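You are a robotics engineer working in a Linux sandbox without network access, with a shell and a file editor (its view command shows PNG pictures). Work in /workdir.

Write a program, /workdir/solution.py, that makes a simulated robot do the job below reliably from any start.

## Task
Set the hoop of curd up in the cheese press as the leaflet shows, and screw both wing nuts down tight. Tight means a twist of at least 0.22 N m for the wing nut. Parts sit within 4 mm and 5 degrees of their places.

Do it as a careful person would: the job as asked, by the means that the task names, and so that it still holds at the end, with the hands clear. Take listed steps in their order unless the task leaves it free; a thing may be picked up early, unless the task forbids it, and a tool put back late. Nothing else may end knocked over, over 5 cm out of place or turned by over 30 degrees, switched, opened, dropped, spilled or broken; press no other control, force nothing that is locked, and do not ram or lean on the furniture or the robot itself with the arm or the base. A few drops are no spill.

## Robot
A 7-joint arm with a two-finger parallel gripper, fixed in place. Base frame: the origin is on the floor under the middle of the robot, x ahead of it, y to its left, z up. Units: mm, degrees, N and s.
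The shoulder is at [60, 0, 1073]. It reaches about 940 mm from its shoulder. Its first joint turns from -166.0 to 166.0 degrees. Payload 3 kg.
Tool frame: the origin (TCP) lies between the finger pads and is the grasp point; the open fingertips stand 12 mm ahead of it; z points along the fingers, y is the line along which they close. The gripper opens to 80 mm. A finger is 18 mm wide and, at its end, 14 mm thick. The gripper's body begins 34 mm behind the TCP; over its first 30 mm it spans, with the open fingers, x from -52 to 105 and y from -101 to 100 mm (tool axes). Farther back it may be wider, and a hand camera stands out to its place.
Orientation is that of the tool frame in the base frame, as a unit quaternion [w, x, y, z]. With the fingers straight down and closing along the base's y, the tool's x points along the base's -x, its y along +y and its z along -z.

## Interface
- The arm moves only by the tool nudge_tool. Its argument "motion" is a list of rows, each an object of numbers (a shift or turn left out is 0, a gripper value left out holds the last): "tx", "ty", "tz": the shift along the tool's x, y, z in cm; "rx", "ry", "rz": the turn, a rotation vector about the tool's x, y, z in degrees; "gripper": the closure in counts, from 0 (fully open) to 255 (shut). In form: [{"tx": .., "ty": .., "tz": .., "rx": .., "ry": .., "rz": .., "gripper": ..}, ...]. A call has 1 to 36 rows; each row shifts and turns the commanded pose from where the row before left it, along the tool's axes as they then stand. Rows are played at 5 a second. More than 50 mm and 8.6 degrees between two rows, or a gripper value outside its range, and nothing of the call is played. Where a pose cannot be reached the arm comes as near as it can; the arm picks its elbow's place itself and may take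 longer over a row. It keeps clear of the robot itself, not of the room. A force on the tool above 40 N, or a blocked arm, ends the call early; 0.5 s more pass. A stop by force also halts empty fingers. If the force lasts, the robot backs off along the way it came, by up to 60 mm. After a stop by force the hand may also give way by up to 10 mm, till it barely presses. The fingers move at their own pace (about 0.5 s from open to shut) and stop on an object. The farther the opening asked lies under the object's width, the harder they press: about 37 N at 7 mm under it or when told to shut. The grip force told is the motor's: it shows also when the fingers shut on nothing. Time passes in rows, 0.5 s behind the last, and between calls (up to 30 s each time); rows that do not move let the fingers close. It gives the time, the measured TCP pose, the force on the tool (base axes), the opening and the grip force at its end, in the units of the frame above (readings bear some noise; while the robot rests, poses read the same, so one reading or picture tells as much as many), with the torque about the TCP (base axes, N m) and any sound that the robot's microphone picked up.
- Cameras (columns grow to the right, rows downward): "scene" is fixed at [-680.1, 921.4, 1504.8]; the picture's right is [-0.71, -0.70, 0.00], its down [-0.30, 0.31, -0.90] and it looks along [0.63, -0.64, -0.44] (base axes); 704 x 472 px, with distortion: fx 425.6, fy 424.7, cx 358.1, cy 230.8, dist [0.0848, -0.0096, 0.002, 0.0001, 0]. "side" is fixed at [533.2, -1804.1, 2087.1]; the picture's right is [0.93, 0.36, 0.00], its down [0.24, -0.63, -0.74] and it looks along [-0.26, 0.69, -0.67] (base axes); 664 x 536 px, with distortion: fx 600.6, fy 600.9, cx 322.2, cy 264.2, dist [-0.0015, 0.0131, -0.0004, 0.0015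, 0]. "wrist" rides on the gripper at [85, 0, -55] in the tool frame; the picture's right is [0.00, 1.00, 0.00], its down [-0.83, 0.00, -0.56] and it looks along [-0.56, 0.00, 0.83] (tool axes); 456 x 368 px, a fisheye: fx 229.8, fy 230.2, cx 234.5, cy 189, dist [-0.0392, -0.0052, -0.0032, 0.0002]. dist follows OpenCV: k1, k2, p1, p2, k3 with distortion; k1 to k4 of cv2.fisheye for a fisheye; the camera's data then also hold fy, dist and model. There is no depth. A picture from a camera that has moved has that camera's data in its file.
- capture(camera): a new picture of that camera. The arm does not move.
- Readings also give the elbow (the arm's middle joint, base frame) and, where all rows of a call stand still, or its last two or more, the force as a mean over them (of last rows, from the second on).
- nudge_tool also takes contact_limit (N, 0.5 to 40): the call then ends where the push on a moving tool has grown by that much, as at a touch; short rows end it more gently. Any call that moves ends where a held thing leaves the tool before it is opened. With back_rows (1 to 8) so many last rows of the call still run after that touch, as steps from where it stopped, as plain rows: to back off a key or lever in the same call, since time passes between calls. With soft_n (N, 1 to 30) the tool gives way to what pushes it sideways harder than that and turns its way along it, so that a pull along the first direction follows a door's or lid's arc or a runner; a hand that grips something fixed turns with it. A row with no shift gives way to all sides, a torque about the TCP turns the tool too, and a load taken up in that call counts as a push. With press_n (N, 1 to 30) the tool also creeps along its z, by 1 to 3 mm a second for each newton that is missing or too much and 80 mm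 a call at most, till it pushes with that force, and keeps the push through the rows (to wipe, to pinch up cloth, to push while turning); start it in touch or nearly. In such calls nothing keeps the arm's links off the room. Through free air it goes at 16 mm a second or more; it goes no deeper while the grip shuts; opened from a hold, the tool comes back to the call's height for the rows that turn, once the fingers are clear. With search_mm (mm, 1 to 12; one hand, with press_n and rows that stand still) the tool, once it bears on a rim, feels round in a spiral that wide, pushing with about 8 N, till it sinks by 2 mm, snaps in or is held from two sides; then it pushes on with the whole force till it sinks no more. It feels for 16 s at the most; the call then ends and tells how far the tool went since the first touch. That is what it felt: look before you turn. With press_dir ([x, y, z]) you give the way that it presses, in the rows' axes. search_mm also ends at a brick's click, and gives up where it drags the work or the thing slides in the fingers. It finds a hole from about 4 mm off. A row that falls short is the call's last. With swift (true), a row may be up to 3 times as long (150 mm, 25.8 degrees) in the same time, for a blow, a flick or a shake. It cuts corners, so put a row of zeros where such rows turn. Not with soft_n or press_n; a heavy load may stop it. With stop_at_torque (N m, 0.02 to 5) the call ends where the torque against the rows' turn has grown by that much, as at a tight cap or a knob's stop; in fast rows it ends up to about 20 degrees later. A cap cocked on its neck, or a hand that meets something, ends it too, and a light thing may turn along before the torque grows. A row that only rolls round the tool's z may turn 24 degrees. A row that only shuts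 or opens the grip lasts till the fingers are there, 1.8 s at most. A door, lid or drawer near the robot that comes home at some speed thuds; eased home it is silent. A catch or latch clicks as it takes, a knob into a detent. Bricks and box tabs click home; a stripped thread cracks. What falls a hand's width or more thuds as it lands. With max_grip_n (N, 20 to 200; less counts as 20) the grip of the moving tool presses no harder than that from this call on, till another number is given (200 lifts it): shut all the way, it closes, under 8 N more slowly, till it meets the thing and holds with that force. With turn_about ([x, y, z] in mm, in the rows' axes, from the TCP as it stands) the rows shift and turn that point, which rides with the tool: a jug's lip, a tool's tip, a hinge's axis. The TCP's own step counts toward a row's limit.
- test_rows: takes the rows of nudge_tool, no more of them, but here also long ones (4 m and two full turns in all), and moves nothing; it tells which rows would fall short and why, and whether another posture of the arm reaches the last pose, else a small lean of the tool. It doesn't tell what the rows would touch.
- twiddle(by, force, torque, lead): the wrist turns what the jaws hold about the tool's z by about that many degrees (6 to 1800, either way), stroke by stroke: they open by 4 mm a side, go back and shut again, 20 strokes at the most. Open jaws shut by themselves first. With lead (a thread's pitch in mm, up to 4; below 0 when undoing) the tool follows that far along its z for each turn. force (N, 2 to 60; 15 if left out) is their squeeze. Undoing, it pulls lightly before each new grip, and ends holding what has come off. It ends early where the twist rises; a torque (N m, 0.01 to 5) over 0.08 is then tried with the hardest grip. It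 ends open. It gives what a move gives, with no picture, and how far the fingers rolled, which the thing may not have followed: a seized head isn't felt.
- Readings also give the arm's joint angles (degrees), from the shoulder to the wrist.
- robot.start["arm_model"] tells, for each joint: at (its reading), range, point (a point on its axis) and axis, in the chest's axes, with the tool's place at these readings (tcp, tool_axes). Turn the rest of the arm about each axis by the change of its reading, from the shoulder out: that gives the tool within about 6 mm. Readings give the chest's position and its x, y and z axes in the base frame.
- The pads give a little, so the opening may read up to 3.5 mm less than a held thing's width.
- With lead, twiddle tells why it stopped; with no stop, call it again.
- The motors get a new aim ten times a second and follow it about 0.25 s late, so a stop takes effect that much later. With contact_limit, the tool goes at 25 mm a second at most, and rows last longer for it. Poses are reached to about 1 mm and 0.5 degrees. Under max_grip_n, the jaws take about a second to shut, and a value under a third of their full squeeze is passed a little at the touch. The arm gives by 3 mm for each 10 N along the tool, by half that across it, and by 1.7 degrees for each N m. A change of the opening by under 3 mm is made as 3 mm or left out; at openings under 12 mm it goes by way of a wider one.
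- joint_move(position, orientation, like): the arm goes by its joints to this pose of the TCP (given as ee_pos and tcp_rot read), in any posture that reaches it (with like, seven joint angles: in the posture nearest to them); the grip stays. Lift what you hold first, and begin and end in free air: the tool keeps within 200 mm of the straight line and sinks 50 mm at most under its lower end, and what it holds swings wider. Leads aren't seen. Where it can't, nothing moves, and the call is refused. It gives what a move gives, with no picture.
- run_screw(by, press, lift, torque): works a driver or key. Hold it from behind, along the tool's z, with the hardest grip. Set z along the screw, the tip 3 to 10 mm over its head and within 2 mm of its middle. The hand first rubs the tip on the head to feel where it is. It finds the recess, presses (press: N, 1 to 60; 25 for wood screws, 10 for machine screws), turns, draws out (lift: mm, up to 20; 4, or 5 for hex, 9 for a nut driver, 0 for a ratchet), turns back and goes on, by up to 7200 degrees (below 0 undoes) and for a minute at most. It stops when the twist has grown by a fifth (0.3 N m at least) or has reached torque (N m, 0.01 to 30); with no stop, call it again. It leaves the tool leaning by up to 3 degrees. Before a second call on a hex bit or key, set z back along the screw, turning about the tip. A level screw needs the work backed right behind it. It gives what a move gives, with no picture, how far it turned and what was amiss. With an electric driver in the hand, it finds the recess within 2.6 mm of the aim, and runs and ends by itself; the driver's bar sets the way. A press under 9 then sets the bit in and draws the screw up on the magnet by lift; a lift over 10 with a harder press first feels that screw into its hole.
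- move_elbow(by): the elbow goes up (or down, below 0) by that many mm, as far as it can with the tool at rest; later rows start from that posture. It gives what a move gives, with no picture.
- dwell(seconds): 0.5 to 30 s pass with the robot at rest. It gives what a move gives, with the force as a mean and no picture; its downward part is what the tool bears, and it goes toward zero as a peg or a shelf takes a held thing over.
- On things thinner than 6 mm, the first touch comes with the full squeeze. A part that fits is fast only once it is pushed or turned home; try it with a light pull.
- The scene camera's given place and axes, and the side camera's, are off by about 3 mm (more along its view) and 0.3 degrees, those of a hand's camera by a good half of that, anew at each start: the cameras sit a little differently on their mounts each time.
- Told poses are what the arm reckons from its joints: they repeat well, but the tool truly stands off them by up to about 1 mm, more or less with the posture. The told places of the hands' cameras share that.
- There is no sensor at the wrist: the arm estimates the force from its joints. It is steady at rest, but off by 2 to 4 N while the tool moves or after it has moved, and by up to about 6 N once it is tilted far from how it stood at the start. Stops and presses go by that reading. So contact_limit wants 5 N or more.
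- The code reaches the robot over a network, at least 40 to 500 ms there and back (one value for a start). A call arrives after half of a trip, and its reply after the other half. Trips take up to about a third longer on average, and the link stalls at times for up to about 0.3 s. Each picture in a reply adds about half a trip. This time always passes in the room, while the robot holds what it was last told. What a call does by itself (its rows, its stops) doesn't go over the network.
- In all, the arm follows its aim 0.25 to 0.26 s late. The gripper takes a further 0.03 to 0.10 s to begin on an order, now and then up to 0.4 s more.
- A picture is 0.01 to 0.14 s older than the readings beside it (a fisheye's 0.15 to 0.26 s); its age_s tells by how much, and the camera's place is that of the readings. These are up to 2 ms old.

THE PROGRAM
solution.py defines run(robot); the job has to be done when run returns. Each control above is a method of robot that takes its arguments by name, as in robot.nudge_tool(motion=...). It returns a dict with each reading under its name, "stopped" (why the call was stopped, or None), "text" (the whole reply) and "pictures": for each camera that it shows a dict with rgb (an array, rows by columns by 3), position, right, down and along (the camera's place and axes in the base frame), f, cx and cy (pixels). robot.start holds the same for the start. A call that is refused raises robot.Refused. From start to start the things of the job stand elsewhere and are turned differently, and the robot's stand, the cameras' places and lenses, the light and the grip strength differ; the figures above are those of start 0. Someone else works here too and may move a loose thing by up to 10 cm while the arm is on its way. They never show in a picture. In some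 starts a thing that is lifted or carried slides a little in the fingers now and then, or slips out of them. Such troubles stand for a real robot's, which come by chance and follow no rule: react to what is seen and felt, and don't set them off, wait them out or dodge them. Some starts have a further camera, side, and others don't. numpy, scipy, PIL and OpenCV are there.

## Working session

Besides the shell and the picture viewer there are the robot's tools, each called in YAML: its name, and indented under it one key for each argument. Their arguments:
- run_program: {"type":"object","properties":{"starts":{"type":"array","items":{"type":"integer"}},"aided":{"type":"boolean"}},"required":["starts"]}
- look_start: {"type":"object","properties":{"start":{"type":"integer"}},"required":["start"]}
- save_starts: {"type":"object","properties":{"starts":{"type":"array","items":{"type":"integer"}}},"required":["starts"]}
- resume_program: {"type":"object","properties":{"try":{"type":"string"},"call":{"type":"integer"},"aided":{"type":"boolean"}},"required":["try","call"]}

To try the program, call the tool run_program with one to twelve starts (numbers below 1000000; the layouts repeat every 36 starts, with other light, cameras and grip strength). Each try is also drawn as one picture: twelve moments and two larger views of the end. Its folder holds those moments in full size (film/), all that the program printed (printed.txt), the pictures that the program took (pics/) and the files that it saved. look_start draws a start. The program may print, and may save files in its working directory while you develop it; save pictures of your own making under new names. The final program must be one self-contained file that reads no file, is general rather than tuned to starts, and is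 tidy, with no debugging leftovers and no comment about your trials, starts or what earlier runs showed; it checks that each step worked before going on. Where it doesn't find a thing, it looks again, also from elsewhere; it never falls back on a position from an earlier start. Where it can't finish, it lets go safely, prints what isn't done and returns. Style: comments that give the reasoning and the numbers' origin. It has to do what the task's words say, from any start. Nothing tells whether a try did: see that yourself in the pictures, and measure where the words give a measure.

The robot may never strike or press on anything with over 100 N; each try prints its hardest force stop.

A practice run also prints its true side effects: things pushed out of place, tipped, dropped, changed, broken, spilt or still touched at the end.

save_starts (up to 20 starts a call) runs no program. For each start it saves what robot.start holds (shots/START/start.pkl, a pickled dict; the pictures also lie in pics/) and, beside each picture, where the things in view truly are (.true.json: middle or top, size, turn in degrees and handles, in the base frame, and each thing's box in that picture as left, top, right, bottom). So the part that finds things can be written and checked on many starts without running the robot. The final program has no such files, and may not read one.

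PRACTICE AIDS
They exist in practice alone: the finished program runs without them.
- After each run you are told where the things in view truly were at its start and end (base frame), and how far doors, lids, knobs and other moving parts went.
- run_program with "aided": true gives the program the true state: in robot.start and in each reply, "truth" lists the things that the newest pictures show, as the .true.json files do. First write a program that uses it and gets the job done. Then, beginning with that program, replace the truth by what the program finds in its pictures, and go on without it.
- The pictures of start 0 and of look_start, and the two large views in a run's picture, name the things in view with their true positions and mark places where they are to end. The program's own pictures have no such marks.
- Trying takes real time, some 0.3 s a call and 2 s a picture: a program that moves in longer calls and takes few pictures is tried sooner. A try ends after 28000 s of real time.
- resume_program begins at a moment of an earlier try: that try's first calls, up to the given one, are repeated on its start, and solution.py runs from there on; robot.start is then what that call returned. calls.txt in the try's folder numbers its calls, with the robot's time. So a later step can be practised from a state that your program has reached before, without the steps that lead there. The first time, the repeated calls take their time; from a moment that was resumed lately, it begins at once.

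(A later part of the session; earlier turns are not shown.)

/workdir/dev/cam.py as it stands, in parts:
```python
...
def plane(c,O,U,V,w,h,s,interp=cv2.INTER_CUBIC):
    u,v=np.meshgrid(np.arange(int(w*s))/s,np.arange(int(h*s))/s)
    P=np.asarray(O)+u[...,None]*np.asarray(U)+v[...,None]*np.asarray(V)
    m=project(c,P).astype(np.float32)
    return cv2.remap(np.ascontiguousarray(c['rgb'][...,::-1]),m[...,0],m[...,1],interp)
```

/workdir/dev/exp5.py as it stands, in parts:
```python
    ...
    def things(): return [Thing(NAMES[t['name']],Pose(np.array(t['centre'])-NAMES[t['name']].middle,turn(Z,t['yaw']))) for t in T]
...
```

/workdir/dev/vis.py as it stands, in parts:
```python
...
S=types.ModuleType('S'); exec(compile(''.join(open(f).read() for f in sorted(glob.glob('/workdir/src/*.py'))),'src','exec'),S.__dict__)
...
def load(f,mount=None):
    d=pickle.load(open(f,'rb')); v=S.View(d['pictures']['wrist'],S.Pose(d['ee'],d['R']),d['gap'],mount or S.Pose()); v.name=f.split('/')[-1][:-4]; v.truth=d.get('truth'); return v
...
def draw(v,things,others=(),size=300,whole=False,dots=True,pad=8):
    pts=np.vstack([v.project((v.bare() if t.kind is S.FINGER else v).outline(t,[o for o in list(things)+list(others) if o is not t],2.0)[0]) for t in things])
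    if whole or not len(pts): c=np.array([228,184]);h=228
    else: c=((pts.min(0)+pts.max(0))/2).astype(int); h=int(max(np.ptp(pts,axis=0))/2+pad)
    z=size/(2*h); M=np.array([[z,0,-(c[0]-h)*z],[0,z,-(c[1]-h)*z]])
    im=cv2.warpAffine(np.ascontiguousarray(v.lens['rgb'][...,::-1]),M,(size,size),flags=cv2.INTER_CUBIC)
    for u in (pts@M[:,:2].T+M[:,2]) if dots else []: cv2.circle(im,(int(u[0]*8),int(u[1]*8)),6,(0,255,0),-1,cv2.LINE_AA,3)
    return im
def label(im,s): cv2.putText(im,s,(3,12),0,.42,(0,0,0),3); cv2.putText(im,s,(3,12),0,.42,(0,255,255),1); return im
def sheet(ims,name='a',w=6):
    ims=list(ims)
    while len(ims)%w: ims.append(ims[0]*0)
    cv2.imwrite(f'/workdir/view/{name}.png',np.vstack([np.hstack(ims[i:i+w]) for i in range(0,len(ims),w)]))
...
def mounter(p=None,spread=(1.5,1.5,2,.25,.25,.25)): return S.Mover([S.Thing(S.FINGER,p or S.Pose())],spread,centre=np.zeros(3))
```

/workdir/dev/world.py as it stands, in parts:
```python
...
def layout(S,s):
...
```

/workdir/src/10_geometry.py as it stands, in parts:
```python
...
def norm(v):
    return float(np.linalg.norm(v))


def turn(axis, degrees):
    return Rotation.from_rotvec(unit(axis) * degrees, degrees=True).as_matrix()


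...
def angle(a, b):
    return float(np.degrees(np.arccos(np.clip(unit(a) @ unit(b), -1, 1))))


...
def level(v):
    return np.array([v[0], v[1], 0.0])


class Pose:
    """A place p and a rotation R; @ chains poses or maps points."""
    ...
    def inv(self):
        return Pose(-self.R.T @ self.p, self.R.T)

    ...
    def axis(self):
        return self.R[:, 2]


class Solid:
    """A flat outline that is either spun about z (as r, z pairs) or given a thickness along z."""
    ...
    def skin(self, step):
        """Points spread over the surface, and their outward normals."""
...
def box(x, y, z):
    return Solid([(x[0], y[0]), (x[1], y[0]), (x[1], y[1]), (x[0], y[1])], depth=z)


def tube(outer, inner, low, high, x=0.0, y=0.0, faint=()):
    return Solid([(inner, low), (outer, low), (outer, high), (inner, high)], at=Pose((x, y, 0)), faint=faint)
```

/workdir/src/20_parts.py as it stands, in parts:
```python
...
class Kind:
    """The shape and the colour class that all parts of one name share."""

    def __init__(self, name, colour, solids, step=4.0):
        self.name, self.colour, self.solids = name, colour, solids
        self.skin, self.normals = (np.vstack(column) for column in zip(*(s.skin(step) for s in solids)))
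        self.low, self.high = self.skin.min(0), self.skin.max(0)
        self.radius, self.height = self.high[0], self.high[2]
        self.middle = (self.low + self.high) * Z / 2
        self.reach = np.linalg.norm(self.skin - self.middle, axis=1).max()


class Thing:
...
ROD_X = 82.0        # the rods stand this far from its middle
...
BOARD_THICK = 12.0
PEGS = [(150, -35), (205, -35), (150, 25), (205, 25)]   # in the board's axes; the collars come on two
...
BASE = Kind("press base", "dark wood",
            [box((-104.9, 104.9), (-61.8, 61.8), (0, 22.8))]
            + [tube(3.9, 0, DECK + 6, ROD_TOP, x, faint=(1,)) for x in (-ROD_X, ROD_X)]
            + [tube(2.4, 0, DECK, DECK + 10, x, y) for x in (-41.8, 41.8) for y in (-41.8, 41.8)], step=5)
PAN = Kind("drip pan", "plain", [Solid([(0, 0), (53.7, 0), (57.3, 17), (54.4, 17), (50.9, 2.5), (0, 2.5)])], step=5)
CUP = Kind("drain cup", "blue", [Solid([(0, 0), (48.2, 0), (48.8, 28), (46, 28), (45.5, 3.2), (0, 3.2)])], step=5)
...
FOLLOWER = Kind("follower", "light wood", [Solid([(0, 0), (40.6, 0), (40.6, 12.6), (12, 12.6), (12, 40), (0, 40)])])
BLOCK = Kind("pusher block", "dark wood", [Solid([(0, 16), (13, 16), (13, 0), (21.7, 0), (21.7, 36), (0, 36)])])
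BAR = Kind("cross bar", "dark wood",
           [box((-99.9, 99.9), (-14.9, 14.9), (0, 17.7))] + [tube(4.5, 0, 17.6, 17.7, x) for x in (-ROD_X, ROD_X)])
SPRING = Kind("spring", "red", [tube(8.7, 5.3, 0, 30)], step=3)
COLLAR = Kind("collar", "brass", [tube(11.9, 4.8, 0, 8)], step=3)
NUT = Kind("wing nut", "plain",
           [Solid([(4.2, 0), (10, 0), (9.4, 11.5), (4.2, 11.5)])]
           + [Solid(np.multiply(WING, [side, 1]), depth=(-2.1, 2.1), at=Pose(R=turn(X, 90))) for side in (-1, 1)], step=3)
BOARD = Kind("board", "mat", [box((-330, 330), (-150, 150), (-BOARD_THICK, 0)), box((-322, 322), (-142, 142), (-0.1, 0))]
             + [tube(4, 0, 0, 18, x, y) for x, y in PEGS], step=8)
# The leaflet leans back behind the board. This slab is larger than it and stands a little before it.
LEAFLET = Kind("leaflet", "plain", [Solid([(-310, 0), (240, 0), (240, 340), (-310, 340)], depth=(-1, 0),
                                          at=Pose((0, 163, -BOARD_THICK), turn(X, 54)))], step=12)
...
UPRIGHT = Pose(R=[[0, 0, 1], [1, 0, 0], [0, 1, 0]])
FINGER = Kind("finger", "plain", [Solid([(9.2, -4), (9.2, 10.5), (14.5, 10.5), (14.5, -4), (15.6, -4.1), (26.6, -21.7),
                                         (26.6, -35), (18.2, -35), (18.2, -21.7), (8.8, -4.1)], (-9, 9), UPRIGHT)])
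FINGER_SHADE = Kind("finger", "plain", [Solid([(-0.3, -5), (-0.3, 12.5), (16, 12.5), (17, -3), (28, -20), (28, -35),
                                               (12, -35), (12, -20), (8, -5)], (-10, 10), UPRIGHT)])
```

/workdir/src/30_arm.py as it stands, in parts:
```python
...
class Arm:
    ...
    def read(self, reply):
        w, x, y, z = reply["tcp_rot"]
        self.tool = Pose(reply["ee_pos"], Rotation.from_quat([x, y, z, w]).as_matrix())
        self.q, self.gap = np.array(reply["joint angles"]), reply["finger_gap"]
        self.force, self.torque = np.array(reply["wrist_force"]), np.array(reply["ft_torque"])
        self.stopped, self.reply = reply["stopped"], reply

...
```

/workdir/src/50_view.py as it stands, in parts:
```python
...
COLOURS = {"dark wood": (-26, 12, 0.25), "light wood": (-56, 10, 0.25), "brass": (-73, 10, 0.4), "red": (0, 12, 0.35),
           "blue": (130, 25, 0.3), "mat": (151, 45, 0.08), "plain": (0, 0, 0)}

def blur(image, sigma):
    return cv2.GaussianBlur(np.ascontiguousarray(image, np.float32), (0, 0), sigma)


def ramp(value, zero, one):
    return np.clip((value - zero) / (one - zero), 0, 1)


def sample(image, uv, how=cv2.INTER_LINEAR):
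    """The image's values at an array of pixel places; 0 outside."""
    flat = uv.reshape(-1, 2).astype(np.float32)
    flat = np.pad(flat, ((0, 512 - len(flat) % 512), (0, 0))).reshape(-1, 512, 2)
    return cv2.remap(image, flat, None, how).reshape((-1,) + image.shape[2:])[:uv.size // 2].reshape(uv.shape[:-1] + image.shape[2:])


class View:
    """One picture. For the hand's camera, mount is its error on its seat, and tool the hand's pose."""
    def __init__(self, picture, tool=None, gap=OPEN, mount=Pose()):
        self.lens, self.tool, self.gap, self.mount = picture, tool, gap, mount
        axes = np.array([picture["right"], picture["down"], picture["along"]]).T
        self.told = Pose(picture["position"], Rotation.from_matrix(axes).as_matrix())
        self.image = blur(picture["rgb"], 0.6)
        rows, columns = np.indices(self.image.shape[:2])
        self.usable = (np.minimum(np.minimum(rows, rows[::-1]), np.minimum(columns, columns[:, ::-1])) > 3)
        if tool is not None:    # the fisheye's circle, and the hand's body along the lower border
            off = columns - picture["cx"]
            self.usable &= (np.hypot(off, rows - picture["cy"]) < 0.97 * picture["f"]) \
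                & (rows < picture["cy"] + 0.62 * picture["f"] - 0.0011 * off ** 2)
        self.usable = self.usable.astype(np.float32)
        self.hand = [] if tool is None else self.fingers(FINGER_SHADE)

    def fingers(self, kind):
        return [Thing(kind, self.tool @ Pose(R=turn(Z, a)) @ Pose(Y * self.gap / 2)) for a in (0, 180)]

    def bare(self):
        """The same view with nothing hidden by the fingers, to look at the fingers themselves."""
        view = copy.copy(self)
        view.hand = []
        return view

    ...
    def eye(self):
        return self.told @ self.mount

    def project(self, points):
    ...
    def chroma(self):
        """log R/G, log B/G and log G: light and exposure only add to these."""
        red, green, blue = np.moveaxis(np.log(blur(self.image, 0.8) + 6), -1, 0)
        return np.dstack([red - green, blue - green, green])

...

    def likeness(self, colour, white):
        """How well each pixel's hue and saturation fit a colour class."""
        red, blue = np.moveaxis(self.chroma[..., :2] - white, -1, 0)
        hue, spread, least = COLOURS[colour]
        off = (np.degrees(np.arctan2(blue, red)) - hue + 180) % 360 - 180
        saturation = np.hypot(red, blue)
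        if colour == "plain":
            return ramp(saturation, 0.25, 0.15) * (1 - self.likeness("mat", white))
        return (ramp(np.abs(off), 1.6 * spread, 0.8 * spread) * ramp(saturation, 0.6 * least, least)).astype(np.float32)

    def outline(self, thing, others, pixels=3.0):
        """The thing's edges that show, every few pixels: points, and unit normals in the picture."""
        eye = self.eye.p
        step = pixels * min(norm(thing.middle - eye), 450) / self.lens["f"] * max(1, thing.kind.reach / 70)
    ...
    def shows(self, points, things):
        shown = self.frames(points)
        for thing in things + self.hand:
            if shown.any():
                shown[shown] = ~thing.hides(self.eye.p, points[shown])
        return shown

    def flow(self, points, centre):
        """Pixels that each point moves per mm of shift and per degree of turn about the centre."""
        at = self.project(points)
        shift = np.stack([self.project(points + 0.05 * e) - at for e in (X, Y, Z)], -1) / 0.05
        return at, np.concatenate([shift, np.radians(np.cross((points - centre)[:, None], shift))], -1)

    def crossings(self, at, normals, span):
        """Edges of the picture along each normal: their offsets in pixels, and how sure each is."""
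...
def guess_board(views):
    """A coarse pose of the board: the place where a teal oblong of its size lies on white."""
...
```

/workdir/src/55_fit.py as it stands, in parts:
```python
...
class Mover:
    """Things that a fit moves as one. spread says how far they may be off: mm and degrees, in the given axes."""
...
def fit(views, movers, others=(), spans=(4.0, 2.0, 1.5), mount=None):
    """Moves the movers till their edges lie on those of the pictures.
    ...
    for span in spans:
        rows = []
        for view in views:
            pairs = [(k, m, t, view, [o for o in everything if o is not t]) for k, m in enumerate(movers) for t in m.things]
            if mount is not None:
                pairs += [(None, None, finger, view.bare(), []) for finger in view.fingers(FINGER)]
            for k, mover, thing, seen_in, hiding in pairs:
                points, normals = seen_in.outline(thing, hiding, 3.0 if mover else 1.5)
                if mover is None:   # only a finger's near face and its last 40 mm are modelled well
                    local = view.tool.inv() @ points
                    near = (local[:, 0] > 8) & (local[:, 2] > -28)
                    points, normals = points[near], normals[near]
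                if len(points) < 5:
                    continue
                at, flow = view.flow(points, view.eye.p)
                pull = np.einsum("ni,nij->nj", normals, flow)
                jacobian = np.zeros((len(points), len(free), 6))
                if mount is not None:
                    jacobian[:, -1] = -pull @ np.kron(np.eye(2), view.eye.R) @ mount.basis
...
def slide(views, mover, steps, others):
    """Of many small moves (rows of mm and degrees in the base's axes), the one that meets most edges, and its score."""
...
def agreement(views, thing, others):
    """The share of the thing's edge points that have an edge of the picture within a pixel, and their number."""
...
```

View /workdir/view/a.png

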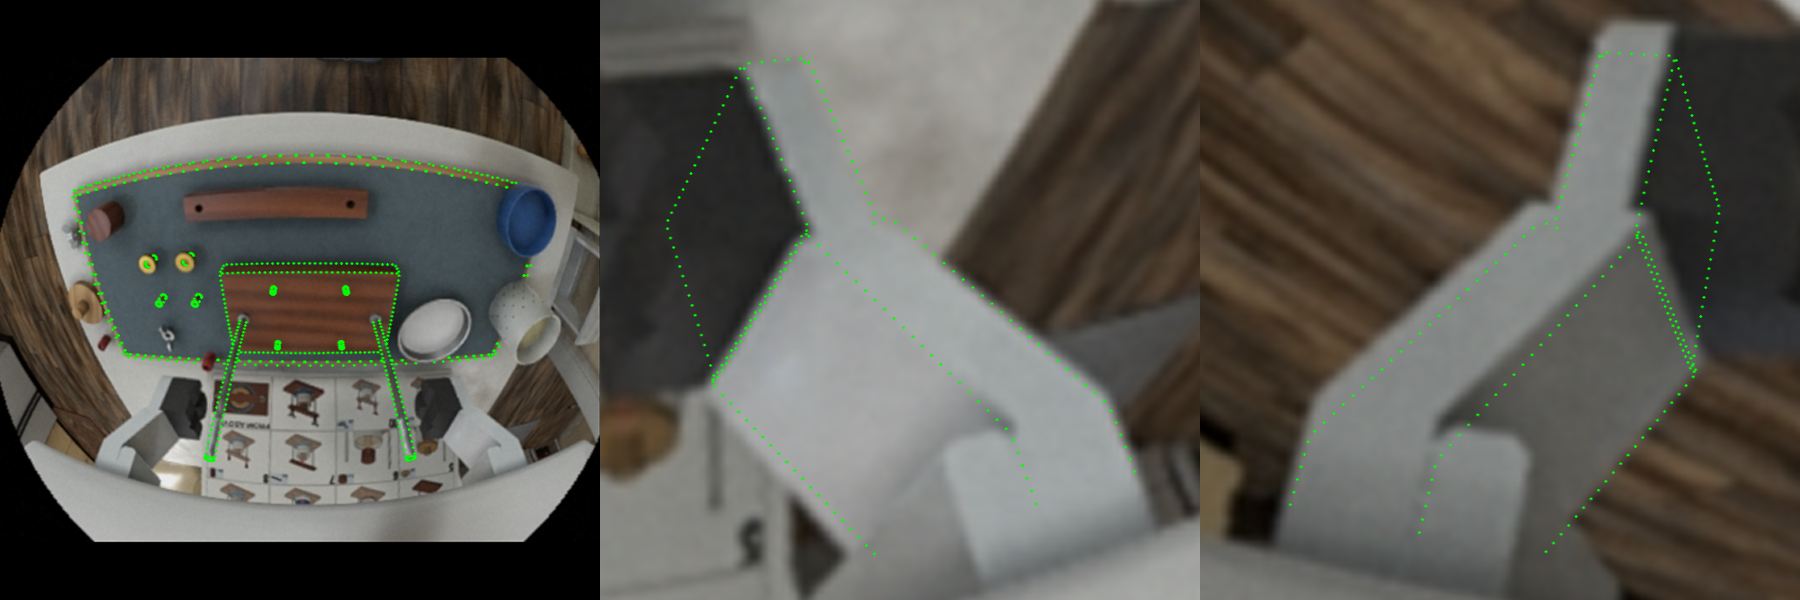

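```bash
cd /workdir; python3 - <<'E'
s=open('/workdir/src/20_parts.py').read()
s=s.replace('''    """The shape and the colour class that all parts of one name share."""

    def __init__(self, name, colour, solids, step=4.0):
        self.name, self.colour, self.solids = name, colour, solids
        self.skin, self.normals = (np.vstack(column) for column in zip(*(s.skin(step) for s in solids)))
''','''    """What all parts of one name share. rests lists how it may lie: its tilt about x, and the
    turn about the vertical after which it looks the same again (0 for any)."""

    def __init__(self, name, colour, solids, step=4.0, rests=((0, 0),)):
        self.name, self.colour, self.solids, self.rests = name, colour, solids, rests
        self.pieces, normals = zip(*(s.skin(step) for s in solids))
        self.skin, self.normals = np.vstack(self.pieces), np.vstack(normals)
''')
s=s.replace("for y in (-41.8, 41.8)], step=5)","for y in (-41.8, 41.8)],\n            step=5, rests=[(0, 180)])")
s=s.replace("(21.7, 36), (0, 36)])])","(21.7, 36), (0, 36)])],\n             rests=[(0, 0), (90, 360), (180, 0)])")
s=s.replace("17.7, x) for x in (-ROD_X, ROD_X)])","17.7, x) for x in (-ROD_X, ROD_X)],\n           rests=[(0, 180)])")
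s=s.replace("[tube(8.7, 5.3, 0, 30)], step=3)","[tube(8.7, 5.3, 0, 30)], step=3, rests=[(0, 0), (90, 180)])")
s=s.replace("[tube(11.9, 4.8, 0, 8)], step=3)","[tube(11.9, 4.8, 0, 8)], step=3, rests=[(0, 0), (90, 180)])")
s=s.replace("for side in (-1, 1)], step=3)","for side in (-1, 1)],\n           step=3, rests=[(0, 180), (90, 360)])")
s=s.replace("[(-310, 0), (240, 0), (240, 340), (-310, 340)]","[(-295, 0), (208, 0), (208, 340), (-295, 340)]")
open('/workdir/src/20_parts.py','w').write(s)
s=open('/workdir/src/50_view.py').read()
s=s.replace('''    def flow(self''','''    def mask(self, things, grow=0):
        """The pixels that the things cover, each of their pieces taken as convex."""
        mask = np.zeros(self.usable.shape, np.uint8)
        for thing in things:
            for piece in thing.kind.pieces:
                points = thing.pose @ piece
                points = points[(points - self.eye.p) @ self.eye.axis > 10]
                if len(points) > 2:
                    cv2.fillConvexPoly(mask, cv2.convexHull(np.round(self.project(points) * 8).astype(np.int32)), 1, shift=3)
        return cv2.dilate(mask, np.ones((2 * grow + 1,) * 2, np.uint8)).astype(np.float32)

    def flow(self''')
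s=s.replace('''    def likeness(self, colour, white):
        """How well each pixel's hue and saturation fit a colour class."""
        red, blue = np.moveaxis(self.chroma[..., :2] - white, -1, 0)
        hue, spread, least = COLOURS[colour]
        off = (np.degrees(np.arctan2(blue, red)) - hue + 180) % 360 - 180
        saturation = np.hypot(red, blue)
        if colour == "plain":
            return ramp(saturation, 0.25, 0.15) * (1 - self.likeness("mat", white))
        return (ramp(np.abs(off), 1.6 * spread, 0.8 * spread) * ramp(saturation, 0.6 * least, least)).astype(np.float32)
''','''    def likeness(self, colour, white):
        """How well each pixel's hue and saturation fit a colour class."""
        if colour not in self.classes:
            red, blue = np.moveaxis(self.chroma[..., :2] - np.float32(white), -1, 0)
            saturation = np.hypot(red, blue)
            if colour == "plain":
                self.classes[colour] = ramp(saturation, 0.25, 0.15) * (1 - self.likeness("mat", white))
            else:
                hue, spread, least = COLOURS[colour]
                off = (np.degrees(np.arctan2(blue, red)) - hue + 180) % 360 - 180
                self.classes[colour] = ramp(np.abs(off), 1.6 * spread, 0.8 * spread) * ramp(saturation, 0.6 * least, least)
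        return self.classes[colour]
''')
s=s.replace(', "plain": (0, 0, 0)}','}')
s=s.replace("        self.hand = [] if tool is None else self.fingers(FINGER_SHADE)\n","        self.hand = [] if tool is None else self.fingers(FINGER_SHADE)\n        self.classes = {}\n")
open('/workdir/src/50_view.py','w').write(s)
E
cat > src/58_find.py <<'E'


# ---------------------------------------------------------------- finding the parts

def grid(*spans):
    """Rows of all combinations of the values in the spans."""
    return np.array(np.meshgrid(*spans, indexing="ij"), float).reshape(len(spans), -1).T


def steps(reach, step):
    return np.arange(-int(reach / step), int(reach / step) + 1) * step


class Finder:
    """Finds loose parts on and round the board."""

    CELL = 2.5      # mm per cell of the map that colours are gathered in

    def __init__(self, board, views):
        self.board, self.leaflet = board, Thing(LEAFLET, board.pose)
        mat = board.pose @ grid(steps(300, 10), steps(120, 10), [0])
        seen = np.vstack([sample(v.chroma, v.project(mat[v.shows(mat, [])])) for v in views])
        warmth = seen[:, 0] - seen[:, 1]
        low, high = np.percentile(warmth, [10, 55])     # wood is warmer than the mat, the cup cooler
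        self.white = np.median(seen[(warmth > low) & (warmth < high), :2], 0) + [0.11, -0.06]

    def ground(self, points):
        """Height of the board or the table under the points."""
        q = self.board.pose.inv() @ points
        return self.board.pose.p[2] - BOARD_THICK * ((np.abs(q[..., 0]) > 330) | (np.abs(q[..., 1]) > 150))

    def lay(self, kind, R, place):
        """The part, turned by R, at rest with its middle over the place; it leans if the board's edge is under it."""
        def heights(R):
            points = place + (kind.skin - kind.middle) @ R.T
            ground = self.ground(points)
            return points[:, 2] - ground, ground > self.board.pose.p[2] - 1

        local = self.board.pose.inv() @ place
        outward = self.board.pose.R @ (np.sign(local) * [abs(local[0]) > 330, abs(local[1]) > 150, 0])
        room, over_board = heights(R)
        if outward.any() and over_board.any():
            for _ in range(20):
                if not over_board.any() or over_board.all() or room[over_board].min() >= room[~over_board].min() - 0.3:
                    break
                R = turn(np.cross(Z, outward), 1.5) @ R
                room, over_board = heights(R)
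        on_peg = kind is COLLAR and min(norm(local[:2] - peg) for peg in PEGS[:2]) < 9
        return Thing(kind, Pose(place - R @ kind.middle + Z * (12.0 * on_peg - room.min()), R))

    def spots(self, kind, views, others):
        """Places where the kind's colour gathers, the likeliest first."""
        xs, ys = steps(500, self.CELL), steps(280, self.CELL) + 20
        cells = (self.board.pose @ grid(xs, ys, [0])).reshape(len(xs), len(ys), 3)
        cells[..., 2] = self.ground(cells) + min(kind.height / 2, 20 if kind is BASE else 50)
        on_mat = (np.abs(xs) < 310)[:, None] & (np.abs(ys) < 130)
        votes, counts, support = np.zeros((3,) + on_mat.shape, np.float32)
        for view in views:
            at = view.project(cells)
            free = sample(view.usable * (1 - view.mask(others + view.hand, 2)), at)
            free *= 1 - sample(view.mask([self.leaflet]), at) * (ys > 165)
            like, plain = (sample(view.likeness(c, self.white), at) for c in (kind.colour, "plain"))
            if kind.colour == "plain":  # on the white top such a part shows only by its shading
                light = np.clip(sample(view.chroma, at)[..., 2] * 45, 0, 255).astype(np.uint8)
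                like = like * np.maximum(ramp(cv2.absdiff(light, cv2.medianBlur(light, 17)) / 45, 0.05, 0.25),
                                         on_mat * (kind is not NUT))
            weight = free * (300 / np.linalg.norm(cells - view.eye.p, axis=2)) ** 4
            votes, counts = votes + like * weight, counts + weight
            support += np.maximum(plain, sample(view.likeness("mat", self.white), at)) * weight
        votes, size = votes / (counts + 0.05), min(kind.radius, kind.reach) / self.CELL
        if kind is NUT:
            size *= 0.6
        score = blur(votes, 0.5 * size) - 0.7 * blur(votes, 1.3 * size)
        score *= ramp(blur(support, 10) / (blur(counts, 10) + 0.01) + on_mat, 0.15, 0.4)    # not the floor beyond the top
        peaks = (score == cv2.dilate(score, np.ones((int(size) * 2 + 1,) * 2))) & (score > max(0.02, 0.2 * score.max()))
        return cells[peaks][np.argsort(-score[peaks])]

    def judge(self, views, thing, others):
        """From 0 to 1: how well edges and colour bear the thing out. A true part gets over 0.4."""
        edges, count = agreement(views, thing, others)
        inside = area = 1e-6
        for view in views:
            free = view.usable * (1 - view.mask(others + view.hand, 1))
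            mask, like = view.mask([thing]), view.likeness(thing.kind.colour, self.white) * free
            inside, area = inside + (like * mask).sum(), area + (mask * free).sum()
            if thing.kind.colour != "plain":    # the colour has to end where the part does
                area += (like * (view.mask([thing], int(1 + 1200 / norm(thing.middle - view.eye.p))) - mask)).sum()
        return edges * (0.4 + 0.6 * ramp(inside / area, 0.1, 0.5 if thing.kind.colour == "plain" else 0.9)) * ramp(count, 5, 25)

    def refine(self, views, thing, others, spans=(3.0, 1.5)):
        """Fit a resting part. One that stands clear of the board's edge is held level."""
        ground = self.ground(thing.pose @ thing.kind.skin)
        height, tilt = (3.0, 5.0) if np.ptp(ground) > 1 else (0.7, 0.3)
        fit(views, [Mover([thing], (5, 5, height, tilt, tilt, 8))], others, spans)

    def near(self, kind, place, views, others, reach):
        """The pose that fits best within reach of a place, over all ways to lie, and its score."""
        views = sorted((v for v in views if v.shows(place[None], others)[0] or len(views) == 1),
                       key=lambda v: norm(place - v.eye.p))[:2]
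        step = max(1.5, reach / 12)
        moves = grid(steps(reach, step), steps(reach, step), [0], [0], [0], steps(6, 3) if kind.radius > 60 else [0])
        tries = []
        for tilt, period in kind.rests:
            found = []
            for yaw in range(0, period or 1, 15):
                thing = self.lay(kind, turn(Z, yaw) @ turn(X, tilt), place)
                move, score = slide(views, Mover([thing], 1), moves, others)
                found.append((score, turn(Z, yaw + move[5]) @ turn(X, tilt), place + move[:3]))
            tries += sorted(found, key=lambda f: -f[0])[:3]
        best = (0.0, None)
        for score, R, there in tries:
            if score > 0.7 * max(t[0] for t in tries):
                thing = self.lay(kind, R, there)
                move, _ = slide(views, Mover([thing], 1), grid(*[steps(6, 1.5)] * 2, *[[0]] * 4), others)
                thing = self.lay(kind, R, there + move[:3])
                self.refine(views, thing, others)
                best = max(best, (self.judge(views, thing, others), thing), key=lambda b: b[0])
        return best

    def search(self, kind, count, views, others, around=None):
        """Up to count parts of a kind that aren't among the others; with around, within 150 mm of there."""
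        found = []
        spots = [p for p in self.spots(kind, views, others) if around is None or norm(level(p - around)) < 150]
        for place in spots[:count + 4]:
            if sum(score > SURE for score, _ in found) < count:
                found.append(self.near(kind, place, views, others, 6 + 0.35 * kind.radius))
                found.sort(key=lambda f: -f[0])
                found = [f for i, f in enumerate(found) if f[0] > LIKELY
                         and all(norm(f[1].middle - g[1].middle) > 15 for g in found[:i])]
        return found[:count]


SURE, LIKELY = 0.5, 0.2
E
cat > dev/t2.py <<'E'
from vis import *
def err(t,P):
    o=min((p for p in P if p.kind is t.kind),key=lambda p:S.norm(p.middle-t.middle)); a=S.angle(t.pose.axis,o.pose.axis)
    if t.kind in(S.SPRING,S.COLLAR): a=min(a,180-a)
    if t.kind in(S.NUT,S.BAR,S.BASE): b=S.angle(t.pose.R[:,0],o.pose.R[:,0]); a=max(a,min(b,180-b))
    return S.norm(t.middle-o.middle),a
def survey(d):
    V=[load(f) for f in sorted(glob.glob(d+'/sv*.pkl'))]; t0=time.time()
    b=S.Thing(S.BOARD,S.guess_board(V)); mv=S.Mover([b],1); mv.move(S.slide(V,mv,S.grid(S.steps(16,2),S.steps(16,2),[0],[0],[0],S.steps(2,1)),[])[0])
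    m=mounter(); S.fit(V,[S.Mover([b],(5,5,.5,.02,.02,1))],[],(6,4,2),mount=m)
    F=S.Finder(b,V); T=[]; out=[]
    for k,n in ((S.BASE,1),(S.HOOP,1),(S.CUP,1),(S.PAN,1),(S.BAR,1),(S.FOLLOWER,1),(S.BLOCK,1),(S.SPRING,2),(S.COLLAR,2),(S.NUT,2)):
        f=F.search(k,n,V,T); T+=[t for _,t in f]; out+=[(k,)+x for x in f]+[(k,0,None)]*(n-len(f))
        if k is S.BASE: S.fit(V,[S.Mover([b],(5,5,.5,.02,.02,1)),S.Mover(T,(5,5,.5,.02,.02,1))],[],(2,1.5),mount=m)
    return V,b,F,T,out,m,time.time()-t0
if __name__=='__main__':
  ims=[]
  for d in sorted(glob.glob('/workdir/runs/01[3-4]_*')):
    s=int(d.split('start')[1]); V,b,F,T,out,m,dt=survey(d); B,P=world.layout(S,s)
    print(s,f'{dt:.0f}s',F.white,' '.join(f"{k.name.split()[-1][:4]}:{sc:.2f}"+('!!' if t is None else '' if err(t,P)[0]<3 and err(t,P)[1]<8 else '(%.0f,%.0f)'%err(t,P)) for k,sc,t in out))
    for f in sorted(glob.glob(d+'/cl*.pkl')):
        v=load(f,m.things[0].pose); o=min(P,key=lambda p:S.norm(p.middle+S.Z*65-v.tool.p)); t0=time.time()
        oth=[t for t in T if S.norm(t.middle-o.middle)>15]; r=F.search(o.kind,1,[v],oth,o.middle)
        if not r: print('   ',v.name,'none',end=''); continue
        sc,t=r[0]; print(f"   {o.kind.name.split()[-1][:4]}:{sc:.2f}(%.1f,%.0f)"%err(t,P),end='')
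        if o.kind is S.NUT or o.tilt>3: ims.append(label(draw(v,[t],oth,200),f'{s} {sc:.2f}'))
    print()
  sheet(ims,w=9)
E
cd dev; python3 t2.py
```

```text
38 6s [0.01 0.01] base:0.62 hoop:0.35(334,20) cup:0.73 pan:0.68 bar:0.86 foll:0.29(21,7) bloc:0.80 spri:0.67 spri:0.60 coll:0.77 coll:0.76 nut:0.59 nut:0.46(539,86)
   nut:0.59(2.2,0)   bloc:0.81(2.5,0)   nut:0.52(2.1,0)   spri:0.75(2.6,0)   spri:0.54(3.0,1)   pan:0.80(1.4,0)
47 7s [-0.03 -0.01] base:0.57 hoop:0.41(11,3) cup:0.61 pan:0.63 bar:0.74 foll:0.41(14,8) bloc:0.72 spri:0.50 spri:0.46 coll:0.78 coll:0.75 nut:0.65 nut:0.47(138,95)
   foll:0.37(3.6,0)   spri:0.60(3.1,0)   nut:0.40(1.1,8)   bloc:0.75(2.6,0)   nut:0.57(1.7,0)   spri:0.66(2.7,0)   pan:0.82(2.7,0)
57 5s [-0.05  0.01] base:0.57 hoop:0.69 cup:0.69 pan:0.66 bar:0.82 foll:0.73 bloc:0.72 spri:0.64 spri:0.52 coll:0.78 coll:0.77 nut:0.55(738,90) nut:0.50
   bloc:0.79(2.3,0)   foll:0.72(1.7,0)   nut:0.45(1.4,5)   spri:0.55(2.9,0)   spri:0.62(1.3,0)   nut:0.52(0.4,0)   pan:0.80(1.6,0)
60 6s [-0.01 -0.04] base:0.52 hoop:0.62 cup:0.64 pan:0.57(3,0) bar:0.76 foll:0.65(3,1) bloc:0.72(3,0) spri:0.54 spri:0.48 coll:0.75 coll:0.70 nut:0.44(644,90) nut:0.41(9,53)
   nut:0.36(7.3,74)   foll:0.71(0.9,1)   bloc:0.70(2.0,0)   spri:0.77(1.8,4)   spri:0.67(2.0,0)   nut:0.47(1.3,0)   pan:0.80(0.9,0)
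64 6s [-0.04  0.02] base:0.59 hoop:0.69 cup:0.70 pan:0.64 bar:0.79 foll:0.71 bloc:0.72 spri:0.59 spri:0.53 coll:0.76 coll:0.76 nut:0.61 nut:0.42(750,90)
   bloc:0.80(1.8,0)   nut:0.63(1.1,0)   spri:0.70(1.9,0)   nut:0.56(1.0,1)   foll:0.75(0.9,0)   spri:0.61(2.4,0)   pan:0.82(1.1,0)
69 5s [-0.03 -0.04] base:0.61 hoop:0.61 cup:0.72 pan:0.67 bar:0.87 foll:0.72 bloc:0.72 spri:0.60 spri:0.58 coll:0.80 coll:0.76 nut:0.50(662,90) nut:0.44(207,90)
   spri:0.71(1.5,0)   bloc:0.67(3.3,179)   foll:0.75(1.9,1)   nut:0.59(1.7,0)   nut:0.55(1.3,0)   spri:0.70(1.4,0)   pan:0.81(1.6,0)
```

```bash
cd /workdir/dev; cat > t3.py <<'E'
from t2 import *
ims=[]
for s in (38,47,57,69):
    d=f'/workdir/runs/013_start{s}'; V,b,F,T,out,m,dt=survey(d); B,P=world.layout(S,s)
    for k,sc,t in out:
        if t is not None and err(t,P)[0]>8:
            v=min(V,key=lambda v:S.norm(v.eye.p-t.middle)); ims.append(label(draw(v,[t],[o for o in T if o is not t],200,pad=25),f'{s} {k.name} {sc:.2f} {(b.pose.inv()@t.middle).round()}'))
a=cv2.imread('/workdir/view/a.png'); sheet(ims,'b',9); cv2.imwrite('/workdir/view/a.png',np.vstack([a,cv2.imread('/workdir/view/b.png')]))
E
python3 t3.py
```

```text
(no output)
```

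View /workdir/view/a.png

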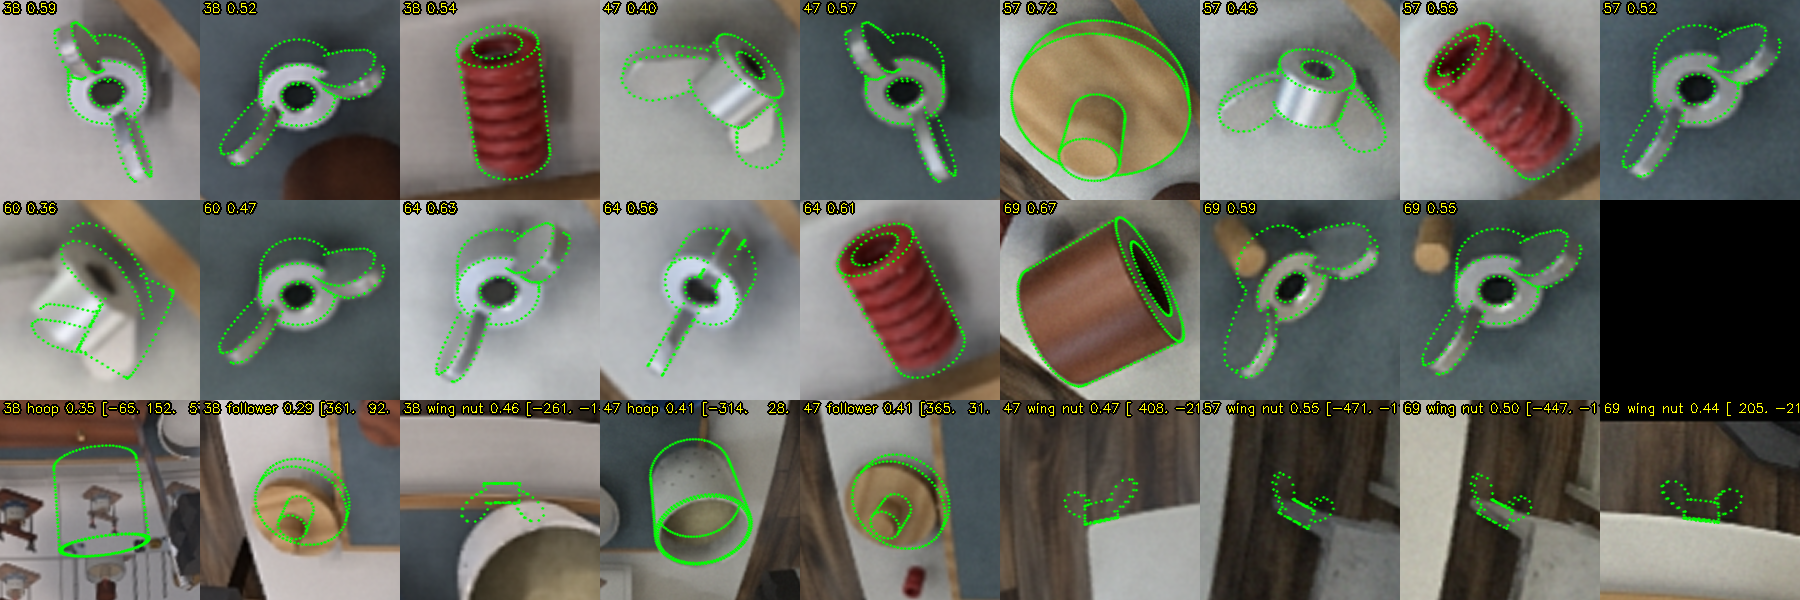

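```bash
cd /workdir/dev; cat > m6.py <<'E'
from vis import *
from scipy.optimize import minimize
def obj(v,t,oth=(),flt=None,sig=.6):
    P,N=v.outline(t,list(oth),1.5)
    if flt is not None: k=flt(P); P,N=P[k],N[k]
    if len(P)<5: return 0
    o,s=v.crossings(v.project(P),N,2.5); return (s*np.exp(-.5*(o/sig)**2)).max(1).mean()
def descend(f,x,step,n=3):
    x=np.array(x,float)
    for it in range(n):
        for i in range(len(x)):
            e=np.eye(len(x))[i]*step; a,b,c=f(x-e),f(x),f(x+e); k=2*b-a-c
            x+=e*(np.clip(.5*(c-a)/k,-1,1) if k>0 else np.sign(c-a))
        print(round(f(x),4),x)
    return x
def truthfit(V,P):
    m=mounter(spread=(2,2,2,.25,.25,.25)); F=[t for t in P if t.kind in(S.BASE,S.CUP,S.HOOP,S.BAR,S.COLLAR,S.BLOCK,S.PAN,S.FOLLOWER) and t.tilt<1]
    sv=S.View.fingers; S.View.fingers=lambda s,k:[]
    S.fit(V,[S.Mover([t],(.3,.3,.1,.02,.02,.1)) for t in F],[p for p in P if p not in F],(6,4,2,1.5,1.5),mount=m); S.View.fingers=sv
    return m.things[0].pose
if __name__=='__main__':
    D=[]
    for d in sorted(glob.glob('/workdir/runs/013_*')):
        s=int(d.split('start')[1]); V=[load(f) for f in sorted(glob.glob(d+'/sv*.pkl'))]; C=[load(f) for f in sorted(glob.glob(d+'/cl*.pkl'))]
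        b,P=world.layout(S,s); m=truthfit(V+C,P); S.fit(V+C,[S.Mover([b],(2,2,.01,.01,.01,.3))],P); D.append((s,V,C,b,P))
    def board(x): return S.Kind('b','mat',[S.box((-x[0],x[0]),(-x[1],x[1]),(-12,x[2])),S.box((-x[3],x[3]),(-x[4],x[4]),(x[2]-.1,x[2]))],step=300)
    def f(x): k=board(x); return np.mean([obj(v,S.Thing(k,b.pose),P,sig=.8) for s,V,C,b,P in D for v in V+C[:2]])
    descend(f,[330,150,0,322,142],.7,4)
    def finger(x): return S.Kind('f','plain',[S.Solid([(x[0],x[3]),(x[0],x[2]),(x[1],x[2]),(x[1],x[3]),(x[6],x[3]-.1),(x[4],x[5]),(x[4],-35),(x[7],-35),(x[7],x[5]),(x[8],x[3]-.1)],(-x[9],x[10]),S.UPRIGHT)],step=30)
    def f(x):
        k=finger(x); return np.mean([obj(v.bare(),t,flt=lambda p:(v.tool.inv()@p)[:,2]>-21.,sig=1.) for s,V,C,b,P in D for v in V[:1]+C[::2] for t in v.fingers(k)])
    descend(f,[9.2,14.5,10.5,-4,26.6,-21.7,15.6,18.2,8.8,9,9],.4,5)
    ims=[]
    for s,V,C,b,P in D[1:4]:
        for v in C:
            o=min(P,key=lambda p:S.norm(p.middle+S.Z*65-v.tool.p))
            if o.kind is S.NUT and o.tilt>50:
                R=o.pose.R if v.name else 0
                from cam import plane
                c=dict(v.lens); e=v.eye; c.update(position=e.p,right=e.R[:,0],down=e.R[:,1],along=e.R[:,2])
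                O=o.middle+S.Z*2.1-30*R[:,0]+20*R[:,2]; im=plane(c,O,R[:,0],-R[:,2],60,40,10); im=cv2.normalize(im,None,0,255,cv2.NORM_MINMAX)
                for g in range(0,600,50): im[::4,g]=(0,255,0); im[min(g,399),::4]=(0,255,0)
                ims.append(im)
    sheet(ims,w=3)
E
time python3 m6.py
```

```text
0.7845 [329.83 149.6   -0.13 322.12 141.85]
0.7845 [329.79 149.59  -0.12 322.15 141.82]
0.7842 [329.78 149.6   -0.11 322.16 141.81]
0.7843 [329.77 149.59  -0.11 322.16 141.81]
0.3923 [  9.34  14.41  10.1   -4.4   26.34 -22.1   15.45  17.8    8.64   9.4    9.05]
0.4134 [  9.39  14.32   9.81  -4.8   26.7  -22.5   15.41  17.4    8.39   9.44   9.15]
0.4239 [  8.99  14.28   9.58  -4.81  26.78 -22.5   15.32  17.3    8.38   9.55   9.32]
0.4198 [  9.1   14.21   9.46  -5.1   26.72 -22.22  15.24  17.42   8.32   9.6    9.35]
0.4176 [  9.03  14.18   9.43  -4.88  26.44 -22.28  15.19  17.43   8.32   9.64   9.42]
real	0m37.697s
user	0m40.829s
sys	0m0.512s
```

View /workdir/view/a.png

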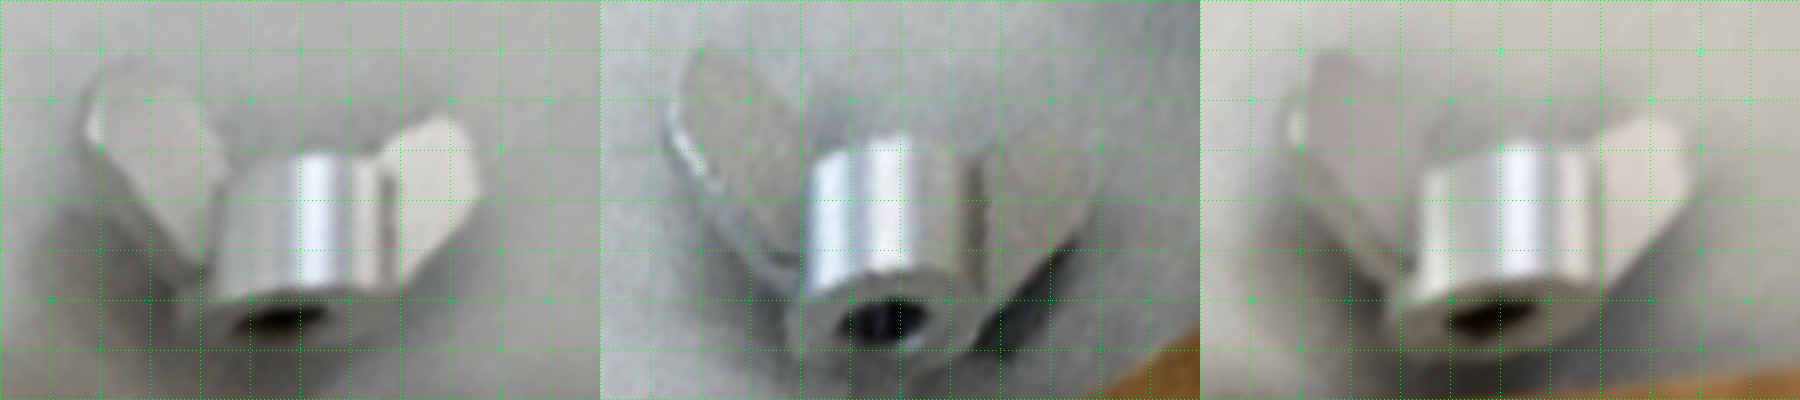

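```bash
cd /workdir; python3 - <<'E'
s=open('/workdir/src/20_parts.py').read()
s=s.replace('''[(9.2, -4), (9.2, 10.5), (14.5, 10.5), (14.5, -4), (15.6, -4.1), (26.6, -21.7),
                                         (26.6, -35), (18.2, -35), (18.2, -21.7), (8.8, -4.1)], (-9, 9), UPRIGHT)''','''[(9.1, -4.8), (9.1, 9.6), (14.2, 9.6), (14.2, -4.8), (15.2, -4.9), (26.5, -22.2),
                                         (26.5, -35), (17.4, -35), (17.4, -22.2), (8.3, -4.9)], (-9.4, 9.4), UPRIGHT)''')
s=s.replace('''rests lists how it may lie: its tilt about x, and the
    turn about the vertical after which it looks the same again (0 for any)."""''','''rests lists how it may lie: its tilt about x, the turn
    about the vertical after which it looks the same again (0 for any), and its roll about its axis."""''')
s=s.replace("rests=((0, 0),)","rests=((0, 0, 0),)").replace("rests=[(0, 180)]","rests=[(0, 180, 0)]").replace("[(0, 0), (90, 360), (180, 0)]","[(0, 0, 0), (90, 360, 0), (180, 0, 0)]").replace("[(0, 0), (90, 180)]","[(0, 0, 0), (90, 180, 0)]").replace("[(0, 180), (90, 360)]","[(0, 180, 0), (90, 360, -18), (90, 360, 18)]")
s=s.replace("box((-330, 330), (-150, 150), (-BOARD_THICK, 0)), box((-322, 322), (-142, 142), (-0.1, 0))","box((-329.8, 329.8), (-149.7, 149.7), (-BOARD_THICK, 0)), box((-322.1, 322.1), (-141.9, 141.9), (-0.1, 0))")
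open('/workdir/src/20_parts.py','w').write(s)
s=open('/workdir/src/55_fit.py').read()
s=s.replace("""# only a finger's near face and its last 40 mm are modelled well""","""# leave out what the rubber pad and the knuckle hide""")
s=s.replace("near = (local[:, 0] > 8) & (local[:, 2] > -28)","near = ((local[:, 0] > 9) | (local[:, 2] < -6)) & (local[:, 2] > -21)")
open('/workdir/src/55_fit.py','w').write(s)
E
cd dev; cat > m7.py <<'E'
from m6 import *
N=[]
for d in sorted(glob.glob('/workdir/runs/013_*')):
    s=int(d.split('start')[1]); V=[load(f) for f in sorted(glob.glob(d+'/sv*.pkl'))]; C=[load(f) for f in sorted(glob.glob(d+'/cl*.pkl'))]
    b,P=world.layout(S,s); m=truthfit(V+C,P)
    for v in C:
        o=min(P,key=lambda p:S.norm(p.middle+S.Z*65-v.tool.p))
        if o.kind is S.NUT:
            if o.tilt>50:
                c=[S.Thing(S.NUT,o.pose@S.Pose(R=S.turn(S.Z,r))) for r in(-18,18)]
                for t in c: S.fit([v],[S.Mover([t],(1,1,.3,3,3,3))],[],(3,1.5))
                o=max(c,key=lambda t:obj(v,t))
            N.append((v,o))
def nut(x): return S.Kind('n','plain',[S.Solid([(x[0],0),(x[1],0),(x[2],x[3]),(x[0],x[3])])]+[S.Solid(x[5:].reshape(-1,2)*[s,1],depth=(-x[4],x[4]),at=S.Pose(R=S.turn(S.X,90))) for s in(-1,1)],step=6)
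x=np.array([4.2,10,9.6,12.3,2.1, 9,2.5, 23.3,15.5, 22.5,21,19.5,23, 12.5,19.5, 7.5,12.])
for it in range(3):
    for v,o in N:
        o.kind=nut(x); S.fit([v],[S.Mover([o],(1,1,.2,3,3,3) if o.tilt>50 else (1,1,.2,.1,.1,3))],[],(2,1.5))
    x=descend(lambda x:(lambda k:np.mean([obj(v,S.Thing(k,o.pose))*(2 if o.tilt>50 else 1) for v,o in N]))(nut(x)),x,.5-.1*it,1)
sheet([label(draw(v,[S.Thing(nut(x),o.pose)],size=300),f'{o.tilt:.0f} {np.degrees(np.arcsin(o.pose.R[2,0])):.0f}') for v,o in N if o.tilt>50]+[draw(v,[S.Thing(nut(x),o.pose)],size=300) for v,o in N if o.tilt<50][:3],w=6)
E
time python3 m7.py
```

```text
0.6714 [ 4.54  9.95 10.1  12.11  2.05  9.5   2.   23.4  15.37 22.27 20.93 19.   23.5  12.   20.    7.16 12.5 ]
0.7224 [ 4.47  9.88 10.08 12.06  2.    9.9   1.61 23.25 15.33 22.29 20.81 18.89 23.4  11.6  20.09  6.76 12.49]
0.7314 [ 4.46  9.82 10.08 12.05  1.95 10.2   1.62 23.24 15.34 22.26 20.83 18.76 23.35 11.42 20.09  6.94 12.56]
real	0m13.124s
user	0m16.562s
sys	0m0.144s
```

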